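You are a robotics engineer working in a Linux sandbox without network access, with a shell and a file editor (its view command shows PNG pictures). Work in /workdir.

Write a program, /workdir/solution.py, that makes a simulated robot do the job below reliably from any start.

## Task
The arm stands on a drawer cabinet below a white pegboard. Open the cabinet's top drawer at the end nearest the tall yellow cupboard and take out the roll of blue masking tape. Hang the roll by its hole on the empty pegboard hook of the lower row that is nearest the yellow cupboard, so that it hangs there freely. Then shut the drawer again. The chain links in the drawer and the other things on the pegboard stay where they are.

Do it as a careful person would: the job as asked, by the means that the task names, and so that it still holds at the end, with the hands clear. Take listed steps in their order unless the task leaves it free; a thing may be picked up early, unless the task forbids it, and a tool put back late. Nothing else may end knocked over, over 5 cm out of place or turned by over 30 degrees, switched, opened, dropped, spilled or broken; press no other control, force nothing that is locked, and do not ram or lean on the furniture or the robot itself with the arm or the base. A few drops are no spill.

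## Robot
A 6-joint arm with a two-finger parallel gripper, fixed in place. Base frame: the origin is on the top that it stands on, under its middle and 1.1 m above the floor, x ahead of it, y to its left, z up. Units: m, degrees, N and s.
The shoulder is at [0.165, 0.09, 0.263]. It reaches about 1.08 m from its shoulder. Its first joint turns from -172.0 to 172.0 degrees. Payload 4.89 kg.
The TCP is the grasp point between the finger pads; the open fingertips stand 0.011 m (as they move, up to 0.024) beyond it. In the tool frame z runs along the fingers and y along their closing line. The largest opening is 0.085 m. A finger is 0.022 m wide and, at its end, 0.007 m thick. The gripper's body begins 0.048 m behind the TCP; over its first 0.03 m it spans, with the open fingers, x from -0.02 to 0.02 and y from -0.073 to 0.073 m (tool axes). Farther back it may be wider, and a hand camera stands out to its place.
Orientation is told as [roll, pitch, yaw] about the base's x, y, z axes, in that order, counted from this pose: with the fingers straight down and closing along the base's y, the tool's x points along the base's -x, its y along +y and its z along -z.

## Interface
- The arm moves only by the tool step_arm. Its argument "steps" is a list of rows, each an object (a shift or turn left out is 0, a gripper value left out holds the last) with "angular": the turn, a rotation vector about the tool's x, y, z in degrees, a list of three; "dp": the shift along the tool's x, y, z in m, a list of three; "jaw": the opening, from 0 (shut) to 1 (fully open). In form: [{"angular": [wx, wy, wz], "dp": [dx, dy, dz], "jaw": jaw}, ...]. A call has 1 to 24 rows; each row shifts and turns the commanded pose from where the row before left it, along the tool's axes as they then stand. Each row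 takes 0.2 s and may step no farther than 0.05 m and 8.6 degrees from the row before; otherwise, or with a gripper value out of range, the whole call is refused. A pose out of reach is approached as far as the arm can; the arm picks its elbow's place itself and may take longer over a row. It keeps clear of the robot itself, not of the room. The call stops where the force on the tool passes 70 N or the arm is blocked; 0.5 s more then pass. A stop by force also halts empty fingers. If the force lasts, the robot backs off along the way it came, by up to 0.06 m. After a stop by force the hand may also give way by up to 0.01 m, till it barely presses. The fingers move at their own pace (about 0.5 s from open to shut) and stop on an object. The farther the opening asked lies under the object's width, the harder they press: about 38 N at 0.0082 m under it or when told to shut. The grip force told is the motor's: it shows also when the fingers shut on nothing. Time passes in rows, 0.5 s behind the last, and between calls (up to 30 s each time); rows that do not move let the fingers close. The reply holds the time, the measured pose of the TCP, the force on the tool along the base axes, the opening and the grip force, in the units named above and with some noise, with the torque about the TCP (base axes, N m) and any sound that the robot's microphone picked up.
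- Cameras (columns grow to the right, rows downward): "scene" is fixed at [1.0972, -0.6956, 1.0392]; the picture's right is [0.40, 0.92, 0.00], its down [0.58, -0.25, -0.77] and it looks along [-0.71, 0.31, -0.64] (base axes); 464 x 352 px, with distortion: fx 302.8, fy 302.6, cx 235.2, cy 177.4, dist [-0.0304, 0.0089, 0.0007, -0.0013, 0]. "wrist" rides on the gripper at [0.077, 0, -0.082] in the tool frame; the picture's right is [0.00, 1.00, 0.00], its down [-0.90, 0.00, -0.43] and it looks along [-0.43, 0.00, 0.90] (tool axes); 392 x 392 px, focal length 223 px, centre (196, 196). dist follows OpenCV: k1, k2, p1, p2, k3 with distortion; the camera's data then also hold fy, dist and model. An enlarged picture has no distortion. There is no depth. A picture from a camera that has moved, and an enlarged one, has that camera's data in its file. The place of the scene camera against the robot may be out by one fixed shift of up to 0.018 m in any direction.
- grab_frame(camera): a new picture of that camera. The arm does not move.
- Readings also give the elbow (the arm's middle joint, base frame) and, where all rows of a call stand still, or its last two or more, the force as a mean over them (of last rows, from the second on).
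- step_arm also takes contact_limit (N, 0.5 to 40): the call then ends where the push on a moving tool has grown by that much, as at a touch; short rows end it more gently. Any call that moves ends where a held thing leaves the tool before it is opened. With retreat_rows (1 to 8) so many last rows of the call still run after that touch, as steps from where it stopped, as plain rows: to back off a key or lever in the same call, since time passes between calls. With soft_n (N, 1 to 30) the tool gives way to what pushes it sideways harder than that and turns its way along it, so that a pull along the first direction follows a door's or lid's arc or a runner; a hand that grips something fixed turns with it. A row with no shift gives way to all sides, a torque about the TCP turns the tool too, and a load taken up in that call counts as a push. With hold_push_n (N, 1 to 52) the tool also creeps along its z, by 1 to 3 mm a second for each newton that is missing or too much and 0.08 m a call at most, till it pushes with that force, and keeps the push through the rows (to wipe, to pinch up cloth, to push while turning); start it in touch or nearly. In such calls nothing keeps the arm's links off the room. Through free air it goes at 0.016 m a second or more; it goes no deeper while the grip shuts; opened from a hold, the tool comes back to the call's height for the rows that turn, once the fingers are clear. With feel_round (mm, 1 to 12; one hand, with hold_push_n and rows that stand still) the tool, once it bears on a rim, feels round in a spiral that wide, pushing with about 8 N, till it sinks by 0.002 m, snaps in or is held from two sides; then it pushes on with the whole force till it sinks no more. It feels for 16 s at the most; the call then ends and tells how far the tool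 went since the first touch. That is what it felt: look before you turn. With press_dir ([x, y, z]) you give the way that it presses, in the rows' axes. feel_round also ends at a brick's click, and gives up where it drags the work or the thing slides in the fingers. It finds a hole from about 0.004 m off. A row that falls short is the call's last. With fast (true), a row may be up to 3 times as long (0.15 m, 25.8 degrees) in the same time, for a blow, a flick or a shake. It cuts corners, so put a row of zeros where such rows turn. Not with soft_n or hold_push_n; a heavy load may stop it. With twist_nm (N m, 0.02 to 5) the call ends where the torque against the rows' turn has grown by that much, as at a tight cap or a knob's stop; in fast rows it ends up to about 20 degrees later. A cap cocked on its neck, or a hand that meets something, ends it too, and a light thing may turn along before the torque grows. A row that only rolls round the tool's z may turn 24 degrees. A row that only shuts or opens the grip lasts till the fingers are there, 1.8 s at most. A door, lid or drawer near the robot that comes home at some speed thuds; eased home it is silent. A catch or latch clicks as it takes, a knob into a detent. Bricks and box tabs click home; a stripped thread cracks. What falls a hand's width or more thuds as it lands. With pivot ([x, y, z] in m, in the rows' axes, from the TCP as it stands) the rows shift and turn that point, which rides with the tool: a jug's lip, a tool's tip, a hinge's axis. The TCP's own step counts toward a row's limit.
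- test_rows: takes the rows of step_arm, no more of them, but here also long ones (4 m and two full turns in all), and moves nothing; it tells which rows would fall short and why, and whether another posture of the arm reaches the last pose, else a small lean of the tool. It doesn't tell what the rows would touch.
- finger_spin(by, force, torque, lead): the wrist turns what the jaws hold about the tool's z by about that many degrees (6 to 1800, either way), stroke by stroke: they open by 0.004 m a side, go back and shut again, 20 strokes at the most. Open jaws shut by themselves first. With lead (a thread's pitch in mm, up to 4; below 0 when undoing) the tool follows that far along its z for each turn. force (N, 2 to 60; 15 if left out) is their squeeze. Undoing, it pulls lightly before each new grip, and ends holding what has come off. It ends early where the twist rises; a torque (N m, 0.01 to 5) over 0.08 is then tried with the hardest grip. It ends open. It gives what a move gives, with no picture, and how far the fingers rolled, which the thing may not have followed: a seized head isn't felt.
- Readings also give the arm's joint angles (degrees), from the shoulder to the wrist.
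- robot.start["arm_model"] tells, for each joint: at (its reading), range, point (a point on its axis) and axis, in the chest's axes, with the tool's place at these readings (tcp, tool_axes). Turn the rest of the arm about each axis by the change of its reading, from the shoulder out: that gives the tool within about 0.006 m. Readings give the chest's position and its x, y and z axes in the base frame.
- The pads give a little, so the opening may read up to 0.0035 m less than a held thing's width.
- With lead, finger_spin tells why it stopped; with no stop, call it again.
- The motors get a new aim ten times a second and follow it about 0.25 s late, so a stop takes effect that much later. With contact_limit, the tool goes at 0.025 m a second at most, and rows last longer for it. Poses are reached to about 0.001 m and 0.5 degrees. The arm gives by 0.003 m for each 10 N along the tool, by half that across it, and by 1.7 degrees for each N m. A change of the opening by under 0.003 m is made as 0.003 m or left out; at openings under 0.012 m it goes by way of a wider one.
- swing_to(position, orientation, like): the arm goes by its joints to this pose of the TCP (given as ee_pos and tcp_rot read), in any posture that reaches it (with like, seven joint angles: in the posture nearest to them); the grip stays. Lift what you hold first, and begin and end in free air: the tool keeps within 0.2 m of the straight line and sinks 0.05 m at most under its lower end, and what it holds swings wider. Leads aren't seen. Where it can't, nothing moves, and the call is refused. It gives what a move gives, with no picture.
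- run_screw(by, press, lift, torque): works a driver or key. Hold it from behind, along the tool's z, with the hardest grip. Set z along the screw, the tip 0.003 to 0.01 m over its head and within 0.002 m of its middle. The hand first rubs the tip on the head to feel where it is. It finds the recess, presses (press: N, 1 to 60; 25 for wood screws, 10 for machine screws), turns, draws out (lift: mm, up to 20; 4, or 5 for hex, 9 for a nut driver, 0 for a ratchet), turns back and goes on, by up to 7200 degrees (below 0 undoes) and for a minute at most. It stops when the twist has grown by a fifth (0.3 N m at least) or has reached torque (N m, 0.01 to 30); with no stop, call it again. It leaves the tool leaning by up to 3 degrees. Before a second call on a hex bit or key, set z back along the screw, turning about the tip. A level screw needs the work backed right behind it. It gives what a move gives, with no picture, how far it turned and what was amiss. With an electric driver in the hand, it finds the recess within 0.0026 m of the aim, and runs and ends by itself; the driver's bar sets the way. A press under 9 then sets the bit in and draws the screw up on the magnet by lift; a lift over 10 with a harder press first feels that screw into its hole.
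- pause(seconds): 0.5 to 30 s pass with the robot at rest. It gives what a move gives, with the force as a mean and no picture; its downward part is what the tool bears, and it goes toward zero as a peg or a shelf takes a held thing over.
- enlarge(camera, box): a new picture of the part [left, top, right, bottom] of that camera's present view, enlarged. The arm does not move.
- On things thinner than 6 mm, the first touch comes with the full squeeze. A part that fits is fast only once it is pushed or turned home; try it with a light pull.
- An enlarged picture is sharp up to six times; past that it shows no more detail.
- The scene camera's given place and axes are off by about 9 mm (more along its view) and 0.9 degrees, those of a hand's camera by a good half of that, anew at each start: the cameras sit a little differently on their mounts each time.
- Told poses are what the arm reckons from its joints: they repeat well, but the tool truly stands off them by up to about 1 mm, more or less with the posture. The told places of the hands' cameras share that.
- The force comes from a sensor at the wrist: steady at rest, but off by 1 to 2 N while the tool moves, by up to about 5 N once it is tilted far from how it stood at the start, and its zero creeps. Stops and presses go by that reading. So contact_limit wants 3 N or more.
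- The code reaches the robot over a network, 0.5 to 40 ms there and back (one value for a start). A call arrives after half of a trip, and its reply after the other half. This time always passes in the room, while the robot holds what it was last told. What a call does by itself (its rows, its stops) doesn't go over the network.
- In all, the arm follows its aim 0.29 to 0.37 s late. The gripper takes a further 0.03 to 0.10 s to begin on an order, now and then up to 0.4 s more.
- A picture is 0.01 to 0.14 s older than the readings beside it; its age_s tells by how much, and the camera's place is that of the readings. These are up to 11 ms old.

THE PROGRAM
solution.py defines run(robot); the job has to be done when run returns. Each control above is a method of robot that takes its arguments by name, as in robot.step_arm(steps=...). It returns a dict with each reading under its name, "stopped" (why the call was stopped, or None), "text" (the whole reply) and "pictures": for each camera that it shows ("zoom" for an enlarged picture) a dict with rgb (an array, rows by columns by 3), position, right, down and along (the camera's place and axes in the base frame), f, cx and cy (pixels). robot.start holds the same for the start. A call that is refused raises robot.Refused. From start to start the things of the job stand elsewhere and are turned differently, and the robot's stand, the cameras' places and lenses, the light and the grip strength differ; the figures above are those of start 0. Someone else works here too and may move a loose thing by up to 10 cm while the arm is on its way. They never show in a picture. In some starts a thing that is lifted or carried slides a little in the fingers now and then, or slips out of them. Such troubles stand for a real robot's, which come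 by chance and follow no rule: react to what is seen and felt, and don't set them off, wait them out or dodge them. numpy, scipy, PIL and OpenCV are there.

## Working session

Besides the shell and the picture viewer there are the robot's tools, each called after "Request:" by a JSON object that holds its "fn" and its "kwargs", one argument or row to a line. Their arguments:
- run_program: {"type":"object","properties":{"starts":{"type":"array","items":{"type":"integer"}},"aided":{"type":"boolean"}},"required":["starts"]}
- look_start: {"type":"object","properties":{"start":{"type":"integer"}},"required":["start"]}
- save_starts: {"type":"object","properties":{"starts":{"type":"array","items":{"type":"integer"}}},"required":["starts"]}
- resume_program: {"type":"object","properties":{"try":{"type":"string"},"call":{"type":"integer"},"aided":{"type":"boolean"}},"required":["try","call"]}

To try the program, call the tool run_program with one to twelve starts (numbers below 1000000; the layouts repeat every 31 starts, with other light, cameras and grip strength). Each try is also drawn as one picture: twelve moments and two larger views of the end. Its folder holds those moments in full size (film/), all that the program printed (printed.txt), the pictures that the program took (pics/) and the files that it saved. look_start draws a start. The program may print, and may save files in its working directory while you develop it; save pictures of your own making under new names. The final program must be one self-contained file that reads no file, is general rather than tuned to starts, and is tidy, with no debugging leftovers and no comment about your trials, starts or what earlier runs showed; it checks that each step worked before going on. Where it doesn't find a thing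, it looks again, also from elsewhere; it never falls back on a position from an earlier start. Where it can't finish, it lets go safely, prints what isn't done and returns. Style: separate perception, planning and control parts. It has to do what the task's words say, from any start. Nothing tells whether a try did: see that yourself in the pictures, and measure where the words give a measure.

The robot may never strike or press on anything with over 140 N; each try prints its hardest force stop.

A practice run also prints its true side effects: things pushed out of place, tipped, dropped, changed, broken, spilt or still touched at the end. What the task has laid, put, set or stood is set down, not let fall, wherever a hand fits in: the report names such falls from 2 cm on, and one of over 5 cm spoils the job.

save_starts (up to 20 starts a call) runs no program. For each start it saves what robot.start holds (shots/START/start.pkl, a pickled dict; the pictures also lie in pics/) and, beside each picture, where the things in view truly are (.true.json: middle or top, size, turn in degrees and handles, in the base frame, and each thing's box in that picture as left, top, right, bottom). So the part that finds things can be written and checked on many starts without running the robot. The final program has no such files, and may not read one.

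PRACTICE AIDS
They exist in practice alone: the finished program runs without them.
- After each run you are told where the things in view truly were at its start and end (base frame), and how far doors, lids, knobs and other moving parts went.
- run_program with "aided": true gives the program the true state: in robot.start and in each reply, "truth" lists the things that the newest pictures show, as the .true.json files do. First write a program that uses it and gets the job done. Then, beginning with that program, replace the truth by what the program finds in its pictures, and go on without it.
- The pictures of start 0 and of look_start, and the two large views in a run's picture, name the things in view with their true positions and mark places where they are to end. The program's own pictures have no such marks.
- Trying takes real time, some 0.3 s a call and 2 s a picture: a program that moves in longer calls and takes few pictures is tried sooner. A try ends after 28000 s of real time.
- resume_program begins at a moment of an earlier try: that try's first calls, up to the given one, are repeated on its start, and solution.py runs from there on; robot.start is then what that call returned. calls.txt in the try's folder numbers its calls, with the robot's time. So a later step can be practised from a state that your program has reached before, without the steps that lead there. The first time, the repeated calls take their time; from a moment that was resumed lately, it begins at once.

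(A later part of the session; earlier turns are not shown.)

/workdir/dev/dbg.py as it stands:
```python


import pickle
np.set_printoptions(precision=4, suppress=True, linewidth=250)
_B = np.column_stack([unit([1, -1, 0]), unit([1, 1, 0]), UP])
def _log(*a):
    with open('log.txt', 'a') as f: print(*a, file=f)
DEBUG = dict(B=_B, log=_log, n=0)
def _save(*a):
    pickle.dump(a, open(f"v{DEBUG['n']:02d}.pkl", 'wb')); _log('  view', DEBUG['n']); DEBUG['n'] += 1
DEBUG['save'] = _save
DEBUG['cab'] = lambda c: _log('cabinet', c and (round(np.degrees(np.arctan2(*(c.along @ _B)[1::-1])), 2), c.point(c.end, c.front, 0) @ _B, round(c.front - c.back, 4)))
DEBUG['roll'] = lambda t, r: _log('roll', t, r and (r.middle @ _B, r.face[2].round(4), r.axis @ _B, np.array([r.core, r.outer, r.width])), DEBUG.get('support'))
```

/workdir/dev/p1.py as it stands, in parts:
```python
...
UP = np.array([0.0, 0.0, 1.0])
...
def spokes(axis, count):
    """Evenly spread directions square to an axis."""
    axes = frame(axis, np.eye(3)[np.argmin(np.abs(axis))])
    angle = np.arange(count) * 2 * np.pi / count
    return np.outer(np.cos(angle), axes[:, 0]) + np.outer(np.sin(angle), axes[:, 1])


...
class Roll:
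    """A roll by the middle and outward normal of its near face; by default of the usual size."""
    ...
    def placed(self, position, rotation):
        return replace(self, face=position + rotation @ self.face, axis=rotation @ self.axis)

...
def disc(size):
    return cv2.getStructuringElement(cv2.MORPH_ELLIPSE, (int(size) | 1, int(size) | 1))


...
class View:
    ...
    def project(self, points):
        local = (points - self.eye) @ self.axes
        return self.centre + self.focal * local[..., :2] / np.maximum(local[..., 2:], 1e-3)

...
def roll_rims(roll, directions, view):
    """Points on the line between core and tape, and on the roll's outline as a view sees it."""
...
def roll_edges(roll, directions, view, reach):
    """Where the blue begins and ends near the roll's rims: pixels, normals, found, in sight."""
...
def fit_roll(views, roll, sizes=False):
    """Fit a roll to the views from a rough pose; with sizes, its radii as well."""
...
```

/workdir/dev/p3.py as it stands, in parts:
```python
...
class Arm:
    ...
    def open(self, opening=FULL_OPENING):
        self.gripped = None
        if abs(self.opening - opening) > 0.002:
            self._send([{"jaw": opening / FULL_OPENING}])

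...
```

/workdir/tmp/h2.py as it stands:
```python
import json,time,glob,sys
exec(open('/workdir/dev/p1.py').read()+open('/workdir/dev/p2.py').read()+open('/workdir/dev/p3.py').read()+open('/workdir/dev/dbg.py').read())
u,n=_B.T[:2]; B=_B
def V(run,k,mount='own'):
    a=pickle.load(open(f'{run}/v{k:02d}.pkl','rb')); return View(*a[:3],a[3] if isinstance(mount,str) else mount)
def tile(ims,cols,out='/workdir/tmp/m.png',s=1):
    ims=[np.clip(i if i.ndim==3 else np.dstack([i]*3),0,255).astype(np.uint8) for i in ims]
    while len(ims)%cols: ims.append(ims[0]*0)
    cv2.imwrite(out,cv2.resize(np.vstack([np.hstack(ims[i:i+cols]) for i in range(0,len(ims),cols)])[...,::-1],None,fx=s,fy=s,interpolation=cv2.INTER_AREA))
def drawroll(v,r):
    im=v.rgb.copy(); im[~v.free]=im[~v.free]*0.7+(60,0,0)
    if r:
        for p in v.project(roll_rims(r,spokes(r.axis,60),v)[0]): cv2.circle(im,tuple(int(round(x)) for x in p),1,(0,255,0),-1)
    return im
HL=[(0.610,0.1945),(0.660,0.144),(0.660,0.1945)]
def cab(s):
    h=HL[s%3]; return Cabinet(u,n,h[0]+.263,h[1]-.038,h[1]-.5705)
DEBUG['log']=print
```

View /workdir/runs/009_start38/film.png

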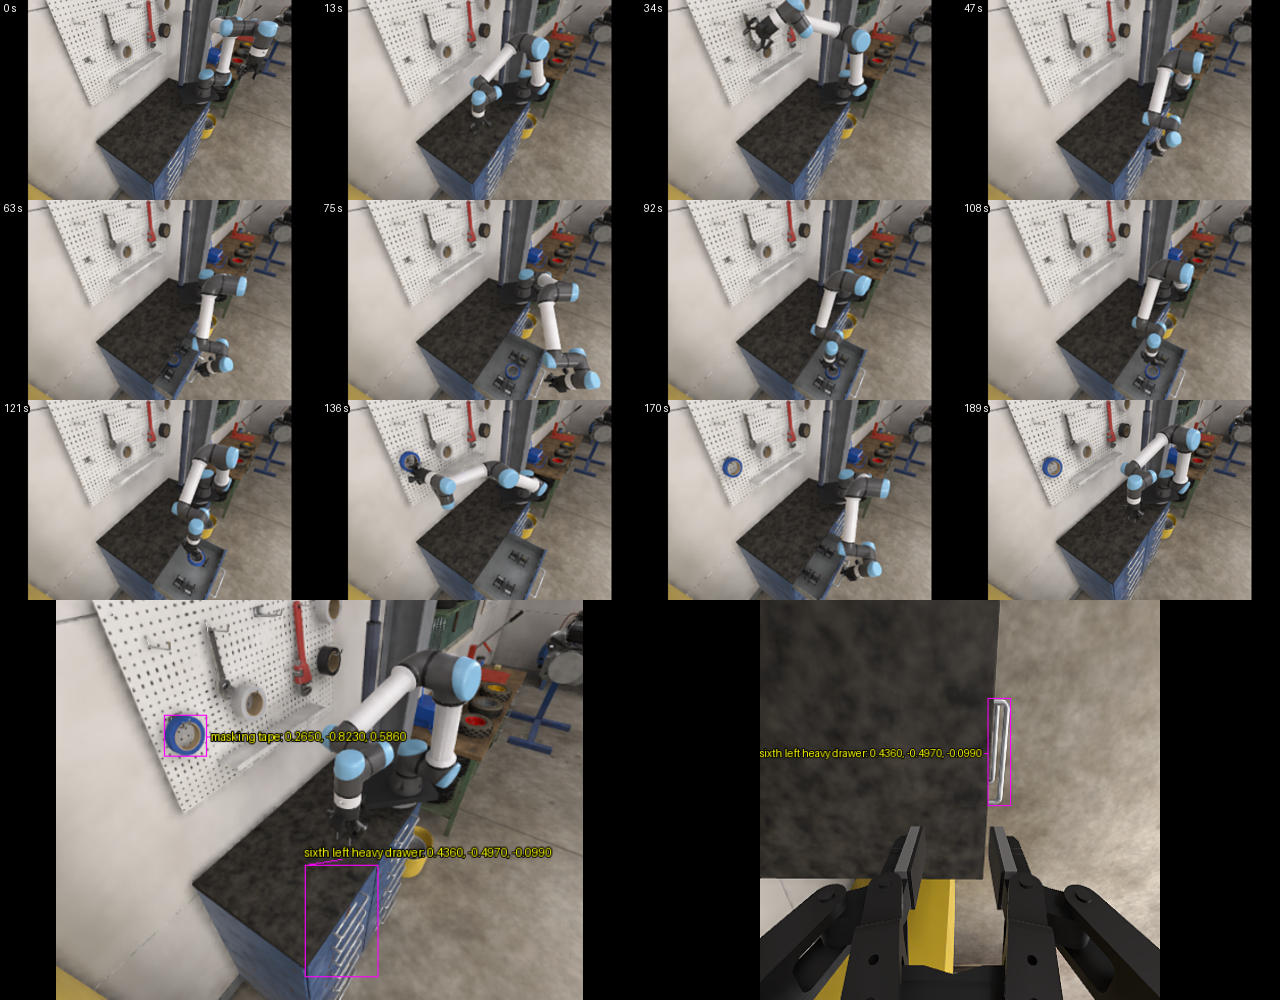

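Request:
{"fn": "run_program", "kwargs": {
  "starts": [100,101,102,103,104,105,106,107,108,109,110,111]
}}

```text
start 100: the program ran to its end; ended at 477 s after 259 calls; force stops 0; side effects: none; picture: runs/010_start100/film.png
truly, at the start (base frame, m): sixth left heavy drawer middle [0.437, -0.497, -0.099], slid to 0.0 (shut 0.0, open 0.35); bottom left tool board hook top [0.266, -0.821, 0.622], turned 135.0 degrees
truly, at the end (base frame, m): sixth left heavy drawer middle [0.665, -0.268, -0.099], slid to 0.3229 (shut 0.0, open 0.35); masking tape middle [0.445, -0.49, 0.013], turned -43.0 degrees; bottom left tool board hook top [0.266, -0.821, 0.622], turned 135.0 degrees
truly, parts that move: sixth left heavy drawer slides from 0 (shut) to 350 (open) mm: 0 at the start, 0 to 322.9 on the way, 322.9 at the end; fifth left heavy drawer slides from 0 (shut) to 350 (open) mm: 0 at the start, 0 to 0 on the way, 0 at the end; fourth left heavy drawer slides from 0 (shut) to 350 (open) mm: 0 at the start, 0 to 0 on the way, 0 at the end
Trying again: the roll was not made out in the fingers
Trying again: the fingers did not get round the roll's wall
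Trying again: the roll was not made out in the fingers
Trying again: the roll was not made out in the fingers
Trying again: the roll was not made out in the fingers
Trying again: the roll was not made out in the fingers
Not done: hang the roll on the hook, shut the drawer (the roll is not on the hook).

start 101: the program ran to its end; ended at 186 s after 108 calls; force stops 0; side effects: none; picture: runs/010_start101/film.png
truly, at the start (base frame, m): sixth left heavy drawer middle [0.472, -0.461, -0.099], slid to 0.0 (shut 0.0, open 0.35); bottom left tool board hook top [0.301, -0.785, 0.622], turned 135.0 degrees; duct tape middle [0.122, -0.605, 0.585], turned -56.0 degrees; adjustable spanner middle [0.161, -0.672, 0.727], turned 50.0 degrees; pipe wrench middle [-0.1, -0.396, 0.665], turned 64.0 degrees
truly, at the end (base frame, m): sixth left heavy drawer middle [0.472, -0.461, -0.099], slid to 0.0 (shut 0.0, open 0.35); masking tape middle [0.296, -0.79, 0.585], turned -33.0 degrees; bottom left tool board hook top [0.301, -0.785, 0.622], turned 135.0 degrees
truly, parts that move: sixth left heavy drawer slides from 0 (shut) to 350 (open) mm: 0 at the start, 0 to 321.6 on the way, 0 at the end; fifth left heavy drawer slides from 0 (shut) to 350 (open) mm: 0 at the start, 0 to 0 on the way, 0 at the end; fourth left heavy drawer slides from 0 (shut) to 350 (open) mm: 0 at the start, 0 to 0 on the way, 0 at the end
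Trying again: the fingers lost their hold
The roll hangs on the hook and the drawer is shut.

start 102: the program ran to its end; ended at 163 s after 92 calls; force stops 0; side effects: none; picture: runs/010_start102/film.png
truly, at the start (base frame, m): sixth left heavy drawer middle [0.436, -0.426, -0.099], slid to 0.0 (shut 0.0, open 0.35); bottom left tool board hook top [0.266, -0.75, 0.622], turned 135.0 degrees
truly, at the end (base frame, m): sixth left heavy drawer middle [0.436, -0.426, -0.099], slid to 0.0 (shut 0.0, open 0.35); masking tape middle [0.261, -0.755, 0.585], turned -36.0 degrees; bottom left tool board hook top [0.266, -0.75, 0.622], turned 135.0 degrees
truly, parts that move: sixth left heavy drawer slides from 0 (shut) to 350 (open) mm: 0 at the start, 0 to 322 on the way, 0 at the end; fifth left heavy drawer slides from 0 (shut) to 350 (open) mm: 0 at the start, 0 to 0 on the way, 0 at the end; fourth left heavy drawer slides from 0 (shut) to 350 (open) mm: 0 at the start, 0 to 0 on the way, 0 at the end
The roll hangs on the hook and the drawer is shut.

start 103: the program ran to its end; ended at 165 s after 93 calls; force stops 0; side effects: none; picture: runs/010_start103/film.png
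truly, at the start (base frame, m): sixth left heavy drawer middle [0.437, -0.497, -0.099], slid to 0.0 (shut 0.0, open 0.35); bottom left tool board hook top [0.266, -0.821, 0.622], turned 135.0 degrees; duct tape middle [0.087, -0.641, 0.585], turned -56.0 degrees; adjustable spanner middle [0.126, -0.708, 0.727], turned 50.0 degrees; pipe wrench middle [-0.135, -0.431, 0.665], turned 64.0 degrees; duct tape middle [-0.254, -0.299, 0.788], turned -56.0 degrees
truly, at the end (base frame, m): sixth left heavy drawer middle [0.437, -0.497, -0.099], slid to -0.0 (shut 0.0, open 0.35); masking tape middle [0.262, -0.824, 0.586], turned -34.0 degrees; bottom left tool board hook top [0.266, -0.821, 0.622], turned 135.0 degrees
truly, parts that move: sixth left heavy drawer slides from 0 (shut) to 350 (open) mm: 0 at the start, 0 to 323.5 on the way, -0 at the end; fifth left heavy drawer slides from 0 (shut) to 350 (open) mm: 0 at the start, 0 to 0 on the way, 0 at the end; fourth left heavy drawer slides from 0 (shut) to 350 (open) mm: 0 at the start, 0 to 0 on the way, 0 at the end
The roll hangs on the hook and the drawer is shut.

start 104: the program ran to its end; ended at 171 s after 93 calls; force stops 0; side effects: none; picture: runs/010_start104/film.png
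truly, at the start (base frame, m): sixth left heavy drawer middle [0.472, -0.462, -0.099], slid to 0.0 (shut 0.0, open 0.35); bottom left tool board hook top [0.301, -0.785, 0.622], turned 135.0 degrees; duct tape middle [0.122, -0.605, 0.585], turned -56.0 degrees; pipe wrench middle [-0.1, -0.396, 0.665], turned 64.0 degrees; adjustable spanner middle [0.161, -0.672, 0.727], turned 50.0 degrees
truly, at the end (base frame, m): sixth left heavy drawer middle [0.472, -0.462, -0.099], slid to -0.0 (shut 0.0, open 0.35); masking tape middle [0.298, -0.789, 0.587], turned -39.0 degrees; bottom left tool board hook top [0.301, -0.785, 0.622], turned 135.0 degrees
truly, parts that move: sixth left heavy drawer slides from 0 (shut) to 350 (open) mm: 0 at the start, 0 to 321.5 on the way, -0 at the end; fifth left heavy drawer slides from 0 (shut) to 350 (open) mm: 0 at the start, 0 to 0 on the way, 0 at the end; fourth left heavy drawer slides from 0 (shut) to 350 (open) mm: 0 at the start, 0 to 0 on the way, 0 at the end
The roll hangs on the hook and the drawer is shut.

start 105: the program ran to its end; ended at 55 s after 44 calls; force stops 0; side effects: none; picture: runs/010_start105/film.png
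truly, at the start (base frame, m): sixth left heavy drawer middle [0.437, -0.426, -0.099], slid to 0.0 (shut 0.0, open 0.35); bottom left tool board hook top [0.266, -0.75, 0.622], turned 135.0 degrees; duct tape middle [0.087, -0.57, 0.585], turned -56.0 degrees; adjustable spanner middle [0.126, -0.637, 0.727], turned 50.0 degrees
truly, at the end (base frame, m): sixth left heavy drawer middle [0.437, -0.426, -0.099], slid to 0.0 (shut 0.0, open 0.35); bottom left tool board hook top [0.266, -0.75, 0.622], turned 135.0 degrees
truly, parts that move: sixth left heavy drawer slides from 0 (shut) to 350 (open) mm: 0 at the start, 0 to 0 on the way, 0 at the end; fifth left heavy drawer slides from 0 (shut) to 350 (open) mm: 0 at the start, 0 to 0 on the way, 0 at the end
Not done: open the drawer, hang the roll on the hook, shut the drawer (the drawer's handle was not found).

start 106: the program ran to its end; ended at 164 s after 92 calls; force stops 0; side effects: none; picture: runs/010_start106/film.png
truly, at the start (base frame, m): sixth left heavy drawer middle [0.436, -0.497, -0.099], slid to 0.0 (shut 0.0, open 0.35); bottom left tool board hook top [0.266, -0.821, 0.622], turned 135.0 degrees; duct tape middle [0.087, -0.641, 0.585], turned -56.0 degrees; adjustable spanner middle [0.126, -0.708, 0.727], turned 50.0 degrees
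truly, at the end (base frame, m): sixth left heavy drawer middle [0.436, -0.497, -0.099], slid to -0.0 (shut 0.0, open 0.35); masking tape middle [0.263, -0.823, 0.586], turned -35.0 degrees; bottom left tool board hook top [0.266, -0.821, 0.622], turned 135.0 degrees
truly, parts that move: sixth left heavy drawer slides from 0 (shut) to 350 (open) mm: 0 at the start, 0 to 323.9 on the way, -0 at the end; fifth left heavy drawer slides from 0 (shut) to 350 (open) mm: 0 at the start, 0 to 0 on the way, 0 at the end; fourth left heavy drawer slides from 0 (shut) to 350 (open) mm: 0 at the start, 0 to 0 on the way, 0 at the end
The roll hangs on the hook and the drawer is shut.

start 107: the program ran to its end; ended at 167 s after 92 calls; force stops 0; side effects: none; picture: runs/010_start107/film.png
truly, at the start (base frame, m): sixth left heavy drawer middle [0.472, -0.461, -0.099], slid to 0.0 (shut 0.0, open 0.35); bottom left tool board hook top [0.301, -0.785, 0.622], turned 135.0 degrees
truly, at the end (base frame, m): sixth left heavy drawer middle [0.472, -0.461, -0.099], slid to -0.0 (shut 0.0, open 0.35); masking tape middle [0.298, -0.788, 0.586], turned -34.0 degrees; bottom left tool board hook top [0.301, -0.785, 0.622], turned 135.0 degrees
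truly, parts that move: sixth left heavy drawer slides from 0 (shut) to 350 (open) mm: 0 at the start, 0 to 321.2 on the way, -0 at the end; fifth left heavy drawer slides from 0 (shut) to 350 (open) mm: 0 at the start, 0 to 0 on the way, 0 at the end; fourth left heavy drawer slides from 0 (shut) to 350 (open) mm: 0 at the start, 0 to 0 on the way, 0 at the end
The roll hangs on the hook and the drawer is shut.

start 108: the program ran to its end; ended at 165 s after 92 calls; force stops 0; side effects: none; picture: runs/010_start108/film.png
truly, at the start (base frame, m): sixth left heavy drawer middle [0.437, -0.426, -0.099], slid to 0.0 (shut 0.0, open 0.35); bottom left tool board hook top [0.266, -0.75, 0.622], turned 135.0 degrees
truly, at the end (base frame, m): sixth left heavy drawer middle [0.437, -0.426, -0.099], slid to 0.0 (shut 0.0, open 0.35); masking tape middle [0.264, -0.753, 0.587], turned -39.0 degrees; bottom left tool board hook top [0.266, -0.75, 0.622], turned 135.0 degrees
truly, parts that move: sixth left heavy drawer slides from 0 (shut) to 350 (open) mm: 0 at the start, 0 to 324.4 on the way, 0 at the end; fifth left heavy drawer slides from 0 (shut) to 350 (open) mm: 0 at the start, 0 to 0 on the way, 0 at the end; fourth left heavy drawer slides from 0 (shut) to 350 (open) mm: 0 at the start, 0 to 0 on the way, 0 at the end
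The roll hangs on the hook and the drawer is shut.

start 109: the program ran to its end; ended at 172 s after 93 calls; force stops 0; side effects: none; picture: runs/010_start109/film.png
truly, at the start (base frame, m): sixth left heavy drawer middle [0.437, -0.497, -0.099], slid to 0.0 (shut 0.0, open 0.35); bottom left tool board hook top [0.266, -0.821, 0.622], turned 135.0 degrees; duct tape middle [0.087, -0.641, 0.585], turned -56.0 degrees; adjustable spanner middle [0.126, -0.708, 0.727], turned 50.0 degrees; pipe wrench middle [-0.135, -0.431, 0.665], turned 64.0 degrees
truly, at the end (base frame, m): sixth left heavy drawer middle [0.437, -0.497, -0.099], slid to -0.0 (shut 0.0, open 0.35); masking tape middle [0.263, -0.824, 0.586], turned -35.0 degrees; bottom left tool board hook top [0.266, -0.821, 0.622], turned 135.0 degrees
truly, parts that move: sixth left heavy drawer slides from 0 (shut) to 350 (open) mm: 0 at the start, 0 to 323.2 on the way, -0 at the end; fifth left heavy drawer slides from 0 (shut) to 350 (open) mm: 0 at the start, 0 to 0 on the way, 0 at the end; fourth left heavy drawer slides from 0 (shut) to 350 (open) mm: 0 at the start, 0 to 0 on the way, 0 at the end
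The roll hangs on the hook and the drawer is shut.

start 110: the program ran to its end; ended at 165 s after 93 calls; force stops 0; side effects: none; picture: runs/010_start110/film.png
truly, at the start (base frame, m): sixth left heavy drawer middle [0.472, -0.461, -0.099], slid to 0.0 (shut 0.0, open 0.35); bottom left tool board hook top [0.301, -0.785, 0.622], turned 135.0 degrees; duct tape middle [0.122, -0.605, 0.585], turned -56.0 degrees; adjustable spanner middle [0.161, -0.672, 0.727], turned 50.0 degrees; pipe wrench middle [-0.1, -0.396, 0.665], turned 64.0 degrees; duct tape middle [-0.219, -0.264, 0.788], turned -56.0 degrees
truly, at the end (base frame, m): sixth left heavy drawer middle [0.472, -0.461, -0.099], slid to 0.0 (shut 0.0, open 0.35); masking tape middle [0.298, -0.789, 0.586], turned -37.0 degrees; bottom left tool board hook top [0.301, -0.785, 0.622], turned 135.0 degrees
truly, parts that move: sixth left heavy drawer slides from 0 (shut) to 350 (open) mm: 0 at the start, 0 to 322.3 on the way, 0 at the end; fifth left heavy drawer slides from 0 (shut) to 350 (open) mm: 0 at the start, 0 to 0 on the way, 0 at the end; fourth left heavy drawer slides from 0 (shut) to 350 (open) mm: 0 at the start, 0 to 0 on the way, 0 at the end
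The roll hangs on the hook and the drawer is shut.

start 111: the program ran to its end; ended at 164 s after 93 calls; force stops 0; side effects: none; picture: runs/010_start111/film.png
truly, at the start (base frame, m): sixth left heavy drawer middle [0.436, -0.426, -0.099], slid to 0.0 (shut 0.0, open 0.35); bottom left tool board hook top [0.266, -0.75, 0.622], turned 135.0 degrees; duct tape middle [0.087, -0.57, 0.585], turned -56.0 degrees; adjustable spanner middle [0.126, -0.637, 0.727], turned 50.0 degrees; pipe wrench middle [-0.136, -0.36, 0.665], turned 64.0 degrees
truly, at the end (base frame, m): sixth left heavy drawer middle [0.436, -0.426, -0.099], slid to -0.0 (shut 0.0, open 0.35); masking tape middle [0.262, -0.754, 0.586], turned -39.0 degrees; bottom left tool board hook top [0.266, -0.75, 0.622], turned 135.0 degrees
truly, parts that move: sixth left heavy drawer slides from 0 (shut) to 350 (open) mm: 0 at the start, 0 to 322.3 on the way, -0 at the end; fifth left heavy drawer slides from 0 (shut) to 350 (open) mm: 0 at the start, 0 to 0 on the way, 0 at the end; fourth left heavy drawer slides from 0 (shut) to 350 (open) mm: 0 at the start, 0 to 0 on the way, 0 at the end
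The roll hangs on the hook and the drawer is shut.
```

```bash
cd /workdir && cat > tmp/sm2.py <<'E'
import sys,glob,re,numpy as np
num=lambda l:[float(x) for x in re.findall(r'-?\d+\.?\d*(?:e-?\d+)?',re.sub(r'np.float\d\d','',l))]
for d in sorted(glob.glob(f'runs/{sys.argv[1]}_*'),key=lambda d:int(d.split('start')[1])):
    L=open(d+'/log.txt').read().split('\n'); g=lambda p:[l for l in L if re.search(p,l)]
    h=num(g('^handle')[0]); tr=num(g('^travel')[1])[0]
    rel=lambda l:'None' if 'None' in l else '(%d,%d,%d)'%tuple(np.round(1000*(np.array(num(l)[:3])-[h[0],h[1]+tr-.194,-.1205])))
    ih=lambda l:'(%d,%d,%d|%d,%d)'%(*np.round(1000*np.array(num(l)[:3])),*np.round(57*np.array(num(l)[3:5])))
    print(d[5:],'views',len(g('view')),'hook',num(g('^hook')[-1])[-2:],'hr %.2f'%h[-1],'roll',*[rel(l) for l in g('^roll (over|near|betw)')],'hand',*[ih(l) for l in g('in hand')],'route',len(g('^route')),[l[l.rindex('['):] for l in g('short|sound')])
E
python3 tmp/sm2.py 009; python3 tmp/sm2.py 010
```

```text
009_start4 views 21 hook [0.9146, 0.914] hr 1.09 roll (1,0,2) (1,0,0) (2,0,0) hand (-1,46,1|0,0) (0,46,1|0,0) (0,46,2|-1,0) (0,46,1|-1,0) route 1 []
009_start5 views 21 hook [0.9256, 0.8857] hr 1.25 roll (2,0,0) (2,0,-1) (2,0,-1) hand (0,47,2|0,0) (0,47,2|0,0) (-1,47,2|0,0) (-1,47,2|0,0) route 1 []
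009_start6 views 21 hook [0.9447, 0.8897] hr 0.89 roll (2,-1,4) (1,-2,0) (3,-1,0) hand (-1,47,2|0,0) (-1,47,2|0,0) (-1,47,2|-1,0) (-1,47,2|-1,0) route 2 []
009_start7 views 21 hook [0.9183, 0.9018] hr 1.05 roll (0,0,-1) (2,0,-3) (1,0,-2) hand (-1,46,5|0,0) (0,47,5|0,0) (0,47,4|0,0) (0,47,4|0,0) route 2 []
009_start8 views 21 hook [0.9185, 0.9088] hr 1.17 roll (1,-1,1) (1,-1,-1) (1,-1,-1) hand (-1,46,2|0,0) (0,47,2|0,0) (0,47,3|0,0) (0,47,2|0,0) route 1 []
009_start9 views 21 hook [0.8856, 0.9148] hr 1.06 roll (0,0,2) (1,0,0) (1,0,1) hand (-1,47,2|0,0) (-1,46,2|0,0) (-1,46,2|-1,0) (-1,46,2|-1,0) route 2 []
009_start10 views 21 hook [0.9386, 0.8867] hr 1.05 roll (0,1,2) (-1,1,0) (0,2,-1) hand (0,47,2|0,0) (0,48,3|0,0) (0,47,2|0,0) (0,48,2|0,0) route 1 []
009_start11 views 21 hook [0.9259, 0.8674] hr 1.06 roll (1,-1,1) (2,-1,-2) (2,-1,-1) hand (-1,46,2|0,0) (-1,46,3|0,0) (-1,46,2|0,0) (-1,46,2|0,0) route 1 []
009_start12 views 21 hook [0.9274, 0.9119] hr 1.09 roll (0,0,1) (0,0,-1) (0,0,-1) hand (-1,46,2|0,0) (0,47,2|0,0) (0,46,2|0,0) (0,46,2|0,0) route 2 []
009_start13 views 21 hook [0.9398, 0.908] hr 1.01 roll (1,0,2) (1,0,-1) (1,0,-1) hand (0,47,2|0,0) (-1,47,2|0,0) (0,47,2|-1,0) (0,47,2|-1,0) route 1 []
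009_start14 views 21 hook [0.9192, 0.9098] hr 1.17 roll (1,-1,0) (2,-1,-2) (2,-1,-1) hand (-1,47,3|0,0) (0,47,5|0,0) (0,47,5|-1,0) (0,47,5|-1,0) route 1 []
009_start38 views 25 hook [0.9277, 0.883] hr 1.22 roll (1,0,-1) (1,0,-3) (1,0,-3) (1,-2,-1) (2,-2,-3) (1,-2,-2) hand (-1,46,3|0,0) (0,46,4|1,0) (0,46,4|1,0) (0,46,4|1,0) route 2 []
010_start100 views 72 hook [0.9403, 0.9104] hr 0.90 roll (1,-1,1) (1,-1,-1) (1,-1,-1) None (1,-305,145) (1,-306,135) None None (-46,-389,137) (-46,-390,131) (-45,-389,131) None (0,-307,139) (1,-307,132) (1,-306,131) None (1,-309,138) (2,-308,132) (2,-307,131) None (2,-308,138) (2,-307,131) (2,-306,131) hand (-1,46,2|0,0) (-1,47,4|0,0) (0,46,4|0,0) (-1,46,3|0,-1) (-2,47,4|1,-1) (-1,47,4|1,-1) (-2,47,4|0,0) (-2,47,4|1,-1) (-2,48,4|0,-1) (-1,47,3|0,-1) (-1,47,5|1,-1) (-2,47,5|1,-1) (-1,46,4|0,0) (-2,47,11|1,-1) (-2,47,12|1,-1) (-1,47,10|1,0) route 10 []
010_start101 views 25 hook [0.9459, 0.8764] hr 1.08 roll (1,-1,3) (0,-2,1) (1,-1,0) (1,-2,1) (0,-2,0) (0,-2,0) hand (0,47,1|-1,0) (-1,47,2|0,0) (-1,47,2|-1,0) (-1,47,2|-1,0) route 2 []
010_start102 views 21 hook [0.923, 0.8978] hr 1.09 roll (1,-1,1) (3,-1,0) (2,-1,0) hand (-1,46,2|0,0) (-1,46,2|0,0) (-1,46,1|-1,0) (-1,46,2|-1,0) route 2 []
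010_start103 views 21 hook [0.9022, 0.9185] hr 1.11 roll (1,-1,1) (2,-1,-1) (1,0,0) hand (0,46,2|-1,0) (0,47,2|0,0) (0,47,2|0,0) (0,46,2|0,0) route 1 []
010_start104 views 21 hook [0.9274, 0.9042] hr 1.08 roll (0,1,2) (1,1,0) (1,1,0) hand (0,46,1|0,0) (0,46,1|0,0) (0,47,1|0,0) (0,47,1|0,0) route 2 []Traceback (most recent call last):
  File "/workdir/tmp/sm2.py", line 5, in <module>
    h=num(g('^handle')[0]); tr=num(g('^travel')[1])[0]
          ~~~~~~~~~~~~^^^
IndexError: list index out of range
```

```bash
cd /workdir && grep -B1 "None \[(\|None None" runs/010_start100/log.txt | grep -v call | head -20; grep "cabinet\|mount" runs/010_start105/log.txt; cat > tmp/t5.py <<'E'
exec(open('tmp/h2.py').read())
ims=[];bl=[]
for R,k in [(100,16),(100,18),(100,23),(105,10),(105,11)]:
    v=V(f'runs/010_start{R}',k); ims.append(v.rgb); bl.append((v.blue+.15)*500)
tile(ims+bl,5)
E
python3 tmp/t5.py
```

```text
  view 18
roll held None [([30, 35], [52, 43])]
  view 19
roll held None [([30, 32], [52, 43])]
--
  view 20
roll overview None [([30, 32], [52, 43])]
--
  view 23
roll between None [([6, 4], [47, 44])]
--
  view 24
roll overview None [([6, 4], [47, 44])]
--
  view 31
roll held None [([26, 30], [46, 40])]
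  view 32
roll held None [([27, 30], [46, 40])]
--
  view 33
cabinet (np.float64(-0.11), array([0.8488, 0.1582, 0.    ]), np.float64(0.5411))
cabinet (np.float64(0.16), array([0.8575, 0.1521, 0.    ]), np.float64(0.5466))
cabinet (np.float64(0.23), array([0.8571, 0.1637, 0.    ]), np.float64(0.5576))
cabinet (np.float64(-0.01), array([0.8593, 0.1603, 0.    ]), np.float64(0.5563))
cabinet (np.float64(0.25), array([0.8681, 0.1623, 0.    ]), np.float64(0.5491))
mount [ -2.9129   3.6199 -10.3231] [-0.4598 -0.4483 -0.1909]
```

View /workdir/tmp/m.png

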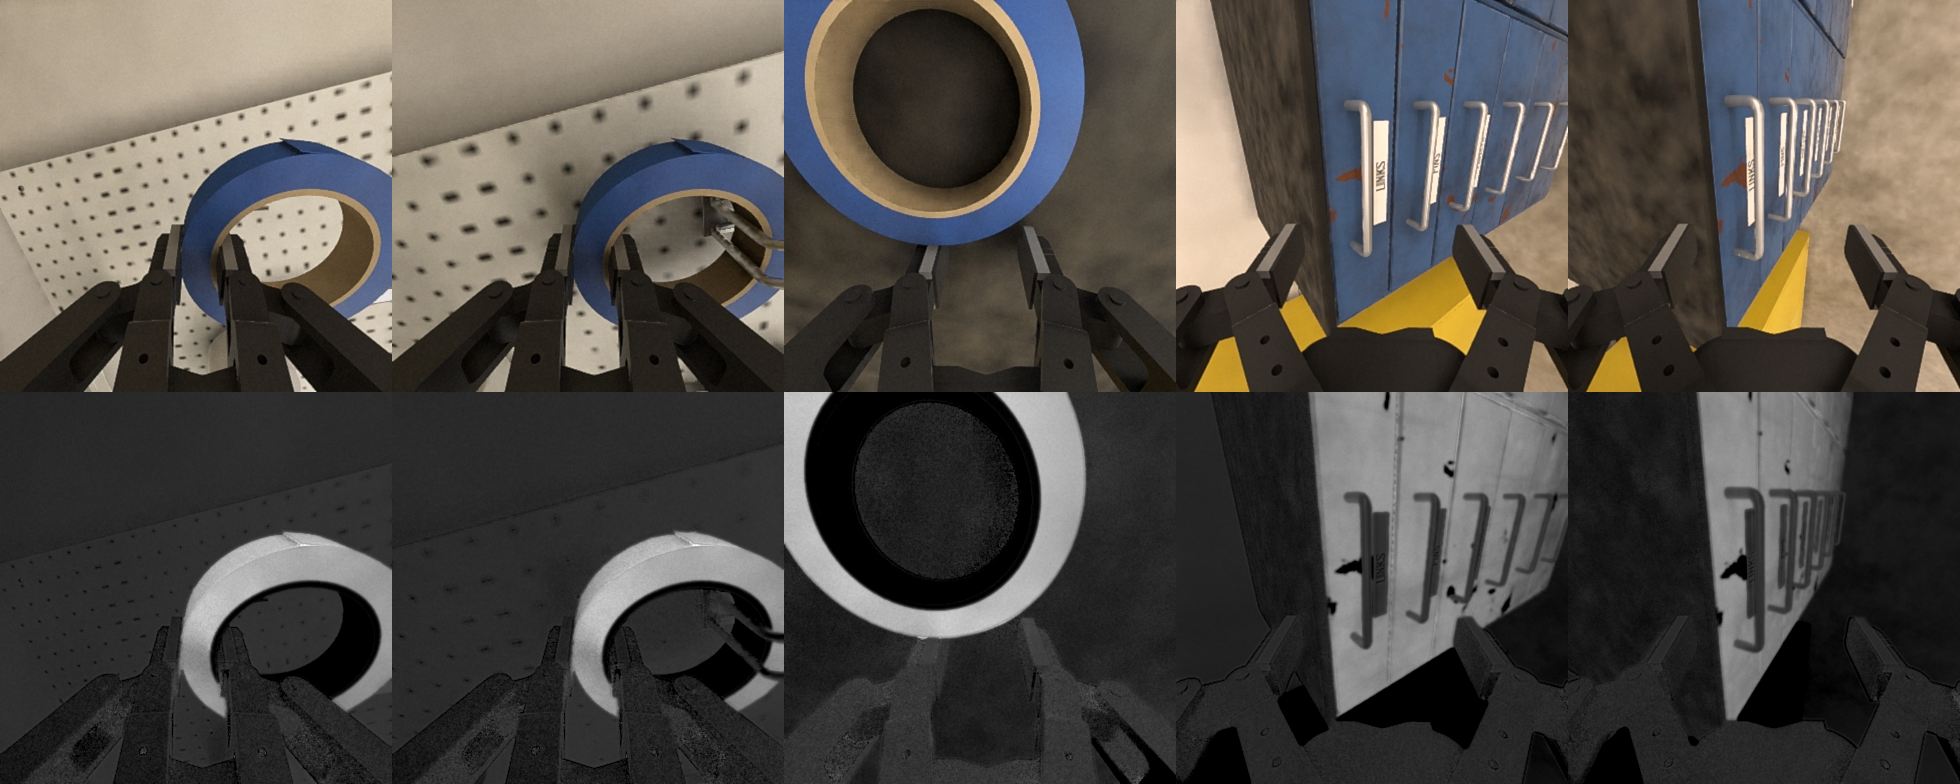

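```bash
cd /workdir && grep -h "roll held" runs/0{09,10}*/log.txt | sed 's/.*\[(\[//' | sort | uniq -c | sort -k2 | awk '{printf "%s%s%s%s x%s; ", $2,$3,$4,$5,$1}'; cat > tmp/t5.py <<'E'
exec(open('tmp/h2.py').read())
ims=[]
for R,k in [(100,16),(100,18),(100,31)]:
    v=V(f'runs/010_start{R}',k)
    g=Roll(np.array([-.001,.046,.004]),-UP).placed(*v.tool); r=fit_roll([v],g) or g
    e=roll_edges(r,spokes(r.axis,90),v,.003); im=drawroll(v,None); im=cv2.resize(im,None,fx=3,fy=3)
    for p,q,f,s in zip(e[0],v.project(roll_rims(r,spokes(r.axis,90),v)[0]),e[2],e[3]):
        if s: cv2.circle(im,tuple(int(round(3*x+1)) for x in p),3,(0,255,0) if f else (255,0,0),-1); cv2.circle(im,tuple(int(round(3*x+1)) for x in q),2,(255,255,0),-1)
    ims.append(im[380:1040,500:])
tile(ims,3)
print()
for d in sorted(glob.glob('runs/0[01][09]_*')):
    out=[]
    for k in (1,5,6,10,12,13,16):
        try: v=V(d,k)
        except: continue
        m=cv2.erode((~v.free).astype(np.uint8),disc(15))>0
        f=lambda m:np.median(((v.rgb[...,2]+3)/(v.rgb[...,0]+3))[m])
        out.append('%.2f/%.2f(%3d)'%(f(m),f(v.free),np.median(v.grey[v.free])))
    v=V(d,10); print(d,*out,'front %.2f'%np.median(v.blue[40:90,160:300]))
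E
python3 tmp/t5.py
```

```text
26,30],[46,40])] x1; 27,30],[46,40])] x1; 28,29],[46,39])] x1; 30,30],[45,39])] x1; 30,32],[49,41])] x1; 30,32],[52,43])] x1; 30,33],[48,41])] x1; 30,35],[52,43])] x1; 31,30],[49,45])] x1; 34,29],[48,44])] x1; 35,34],[47,41])] x1; 35,36],[48,46])] x1; 35,36],[51,42])] x1; 36,31],[50,40])] x1; 37,31],[46,40])] x1; 37,37],[45,39])] x1; 38,28],[48,47])] x1; 38,29],[48,47])] x1; 38,32],[46,40])] x1; 38,33],[46,40])] x1; 39,34],[46,41])] x1; 39,38],[45,39])] x2; 39,40],[48,40])] x1; 40,37],[43,37])] x1; 40,38],[42,38])] x1; 41,36],[41,36])] x1; 41,36],[42,36])] x1; 41,37],[42,37])] x1; 42,34],[42,36])] x1; 42,39],[42,39])] x1; 43,32],[43,38])] x1; 43,36],[51,42])] x1; 43,37],[51,42])] x1; 43,45],[46,47])] x1; 44,33],[52,42])] x1; 44,39],[51,40])] x1; 44,40],[48,40])] x1; 44,42],[51,43])] x1; 45,35],[50,39])] x1; 45,36],[45,39])] x1; 45,38],[45,39])] x1; 45,38],[48,39])] x1; 45,39],[45,40])] x1; 45,40],[46,40])] x1; 45,42],[49,42])] x1; 45,47],[49,47])] x1; 46,37],[51,43])] x1; 46,43],[48,43])] x1; 46,47],[52,50])] x1; 47,35],[49,39])] x1; 47,38],[48,39])] x1; 47,42],[53,42])] x1; 48,34],[48,41])] x1; 48,36],[48,37])] x1; 48,40],[51,41])] x1; 48,40],[53,41])] x1; 48,41],[53,42])] x1; 48,42],[53,44])] x1; 48,45],[52,46])] x1; 48,47],[54,48])] x1; 48,49],[50,59])] x1; 48,53],[56,55])] x1; 48,54],[52,60])] x1; 48,61],[50,61])] x1; 49,35],[50,43])] x1; 49,41],[49,41])] x1; 49,42],[51,42])] x1; 49,45],[54,45])] x1; 49,48],[52,48])] x1; 50,35],[51,44])] x1; 50,41],[50,41])] x1; 50,42],[55,44])] x1; 50,43],[55,43])] x1; 50,47],[50,47])] x1; 50,49],[53,50])] x1; 51,33],[51,41])] x1; 51,34],[53,41])] x1; 51,35],[51,41])] x1; 51,39],[51,40])] x1; 51,40],[51,41])] x1; 51,45],[52,46])] x1; 51,46],[52,46])] x1; 52,34],[54,41])] x1; 52,36],[52,42])] x1; 52,37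],[54,47])] x1; 52,39],[52,45])] x1; 52,39],[52,48])] x1; 52,39],[53,42])] x1; 52,41],[52,41])] x1; 52,41],[53,41])] x1; 52,42],[52,42])] x1; 52,43],[55,43])] x1; 52,45],[54,45])] x1; 52,47],[52,48])] x1; 52,49],[52,50])] x1; 52,55],[56,55])] x1; 52,59],[52,60])] x1; 53,34],[53,43])] x1; 53,35],[54,42])] x1; 53,37],[54,45])] x1; 53,40],[53,43])] x1; 53,41],[53,41])] x2; 53,42],[53,42])] x1; 53,43],[53,44])] x2; 53,44],[53,44])] x1; 54,40],[54,44])] x1; 54,44],[54,44])] x1; 54,44],[55,44])] x1; 54,55],[54,56])] x1; 55,43],[55,43])] x1; 55,44],[55,54])] x1; 
runs/009_start10 0.91/0.90( 90) 0.94/0.95(196) 0.92/0.95(188) 0.94/1.18( 73) 0.88/1.01( 95) 1.00/1.03( 89) 0.91/0.94(182) front 0.19
runs/009_start11 0.87/0.88( 86) 0.93/0.94(184) 0.91/0.94(176) 0.95/1.00( 84) 0.87/0.97( 81) 0.99/1.02( 81) 0.92/0.93(176) front 0.20
runs/009_start12 0.95/0.93( 94) 0.98/0.98(200) 0.96/0.99(219) 1.00/1.22( 89) 0.91/1.04( 84) 1.04/1.06( 86) 0.97/0.98(221) front 0.22
runs/009_start13 0.89/0.87( 91) 0.91/0.92(186) 0.89/0.93(179) 0.92/1.14( 83) 0.86/0.97( 86) 0.97/1.00( 85) 0.87/0.92(181) front 0.19
runs/009_start14 0.95/0.93( 93) 0.98/0.99(204) 0.96/0.99(194) 1.02/1.16(101) 0.92/1.04( 97) 1.05/1.08( 90) 0.95/0.98(216) front 0.22
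runs/009_start38 0.94/0.93( 58) 0.98/0.99(198) 0.97/0.99(217) 1.00/1.10( 87) 0.92/1.02( 75) 1.03/1.06( 86) 1.03/1.06( 81) front 0.22
runs/009_start4 0.89/0.89( 99) 0.94/0.95(217) 0.92/0.96(237) 0.96/1.04( 95) 0.88/0.98( 91) 1.00/1.02( 95) 0.90/0.95(228) front 0.20
runs/009_start5 0.92/0.94(104) 1.00/1.00(185) 1.00/1.00(183) 1.02/1.01(125) 0.95/1.02(117) 1.06/1.09(100) 0.98/0.99(176) front 0.22
runs/009_start6 0.82/0.82( 93) 0.87/0.89(190) 0.85/0.90(199) 0.88/0.96( 87) 0.81/0.90( 95) 0.91/0.95( 98) 0.86/0.88(215) front 0.18
runs/009_start7 0.86/0.87( 75) 0.93/0.94(184) 0.91/0.94(173) 0.94/0.99( 69) 0.86/0.97( 79) 0.98/1.01( 74) 0.89/0.93(165) front 0.20
runs/009_start8 0.93/0.94( 94) 1.00/1.00(163) 0.99/1.01(153) 1.02/1.04( 97) 0.94/1.06( 94) 1.07/1.10( 77) 1.00/0.99(160) front 0.23
runs/009_start9 0.90/0.91( 73) 0.95/0.96(188) 0.94/0.96(179) 0.98/1.00(102) 0.90/0.98( 95) 1.02/1.04( 84) 0.91/0.95(198) front 0.21
runs/010_start100 0.75/0.76( 72) 0.79/0.83(160) 0.77/0.84(181) 0.80/0.90( 70) 0.75/0.84( 75) 0.84/0.89( 77) 0.74/0.82(165) front 0.16
runs/010_start101 0.85/0.83( 97) 0.88/0.90(209) 0.86/0.90(218) 0.90/1.12( 91) 0.83/0.95( 89) 0.93/0.97(100) 0.93/0.97( 94) front 0.19
runs/010_start102 0.85/0.84( 98) 0.88/0.90(201) 0.86/0.90(173) 0.91/1.06(109) 0.83/0.95( 95) 0.94/0.97( 92) 0.86/0.89(165) front 0.19
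runs/010_start103 0.80/0.82( 72) 0.86/0.89(176) 0.85/0.90(177) 0.89/0.93( 86) 0.82/0.90( 76) 0.92/0.95( 61) 0.80/0.88(177) front 0.19
runs/010_start104 0.90/0.88( 90) 0.92/0.94(183) 0.90/0.95(200) 0.95/1.16( 83) 0.86/1.00( 83) 1.00/1.02( 78) 0.92/0.93(181) front 0.20
runs/010_start105 0.74/0.72( 99) 0.74/0.79(207) 0.71/0.80(223) 0.77/1.01( 96) 0.77/0.80( 94) 0.77/0.72(114) front 0.15
runs/010_start106 0.84/0.88( 74) 0.93/0.93(171) 0.91/0.93(182) 0.91/1.02( 78) 0.85/0.96( 76) 0.98/1.00( 77) 0.87/0.92(157) front 0.20
runs/010_start107 0.95/0.95( 79) 1.00/1.01(183) 1.00/1.01(196) 1.04/1.08( 88) 0.94/1.06( 76) 1.07/1.10( 76) 0.97/1.00(177) front 0.22
runs/010_start108 0.87/0.88( 85) 0.94/0.95(209) 0.93/0.95(198) 0.96/1.00( 94) 0.88/0.98( 98) 1.00/1.02( 88) 0.94/0.94(217) front 0.20
runs/010_start109 0.90/0.91( 85) 0.96/0.97(195) 0.96/0.97(185) 0.96/1.06( 77) 0.90/1.02( 77) 1.00/1.05( 79) 0.94/0.96(179) front 0.21
runs/010_start110 0.81/0.82( 94) 0.86/0.89(219) 0.86/0.90(236) 0.89/0.97(101) 0.82/0.90(107) 0.92/0.95( 89) 0.83/0.89(225) front 0.19
runs/010_start111 0.82/0.85( 99) 0.88/0.91(183) 0.88/0.91(171) 0.88/0.95( 86) 0.82/0.90( 83) 0.93/0.97( 80) 0.88/0.90(186) front 0.19
```

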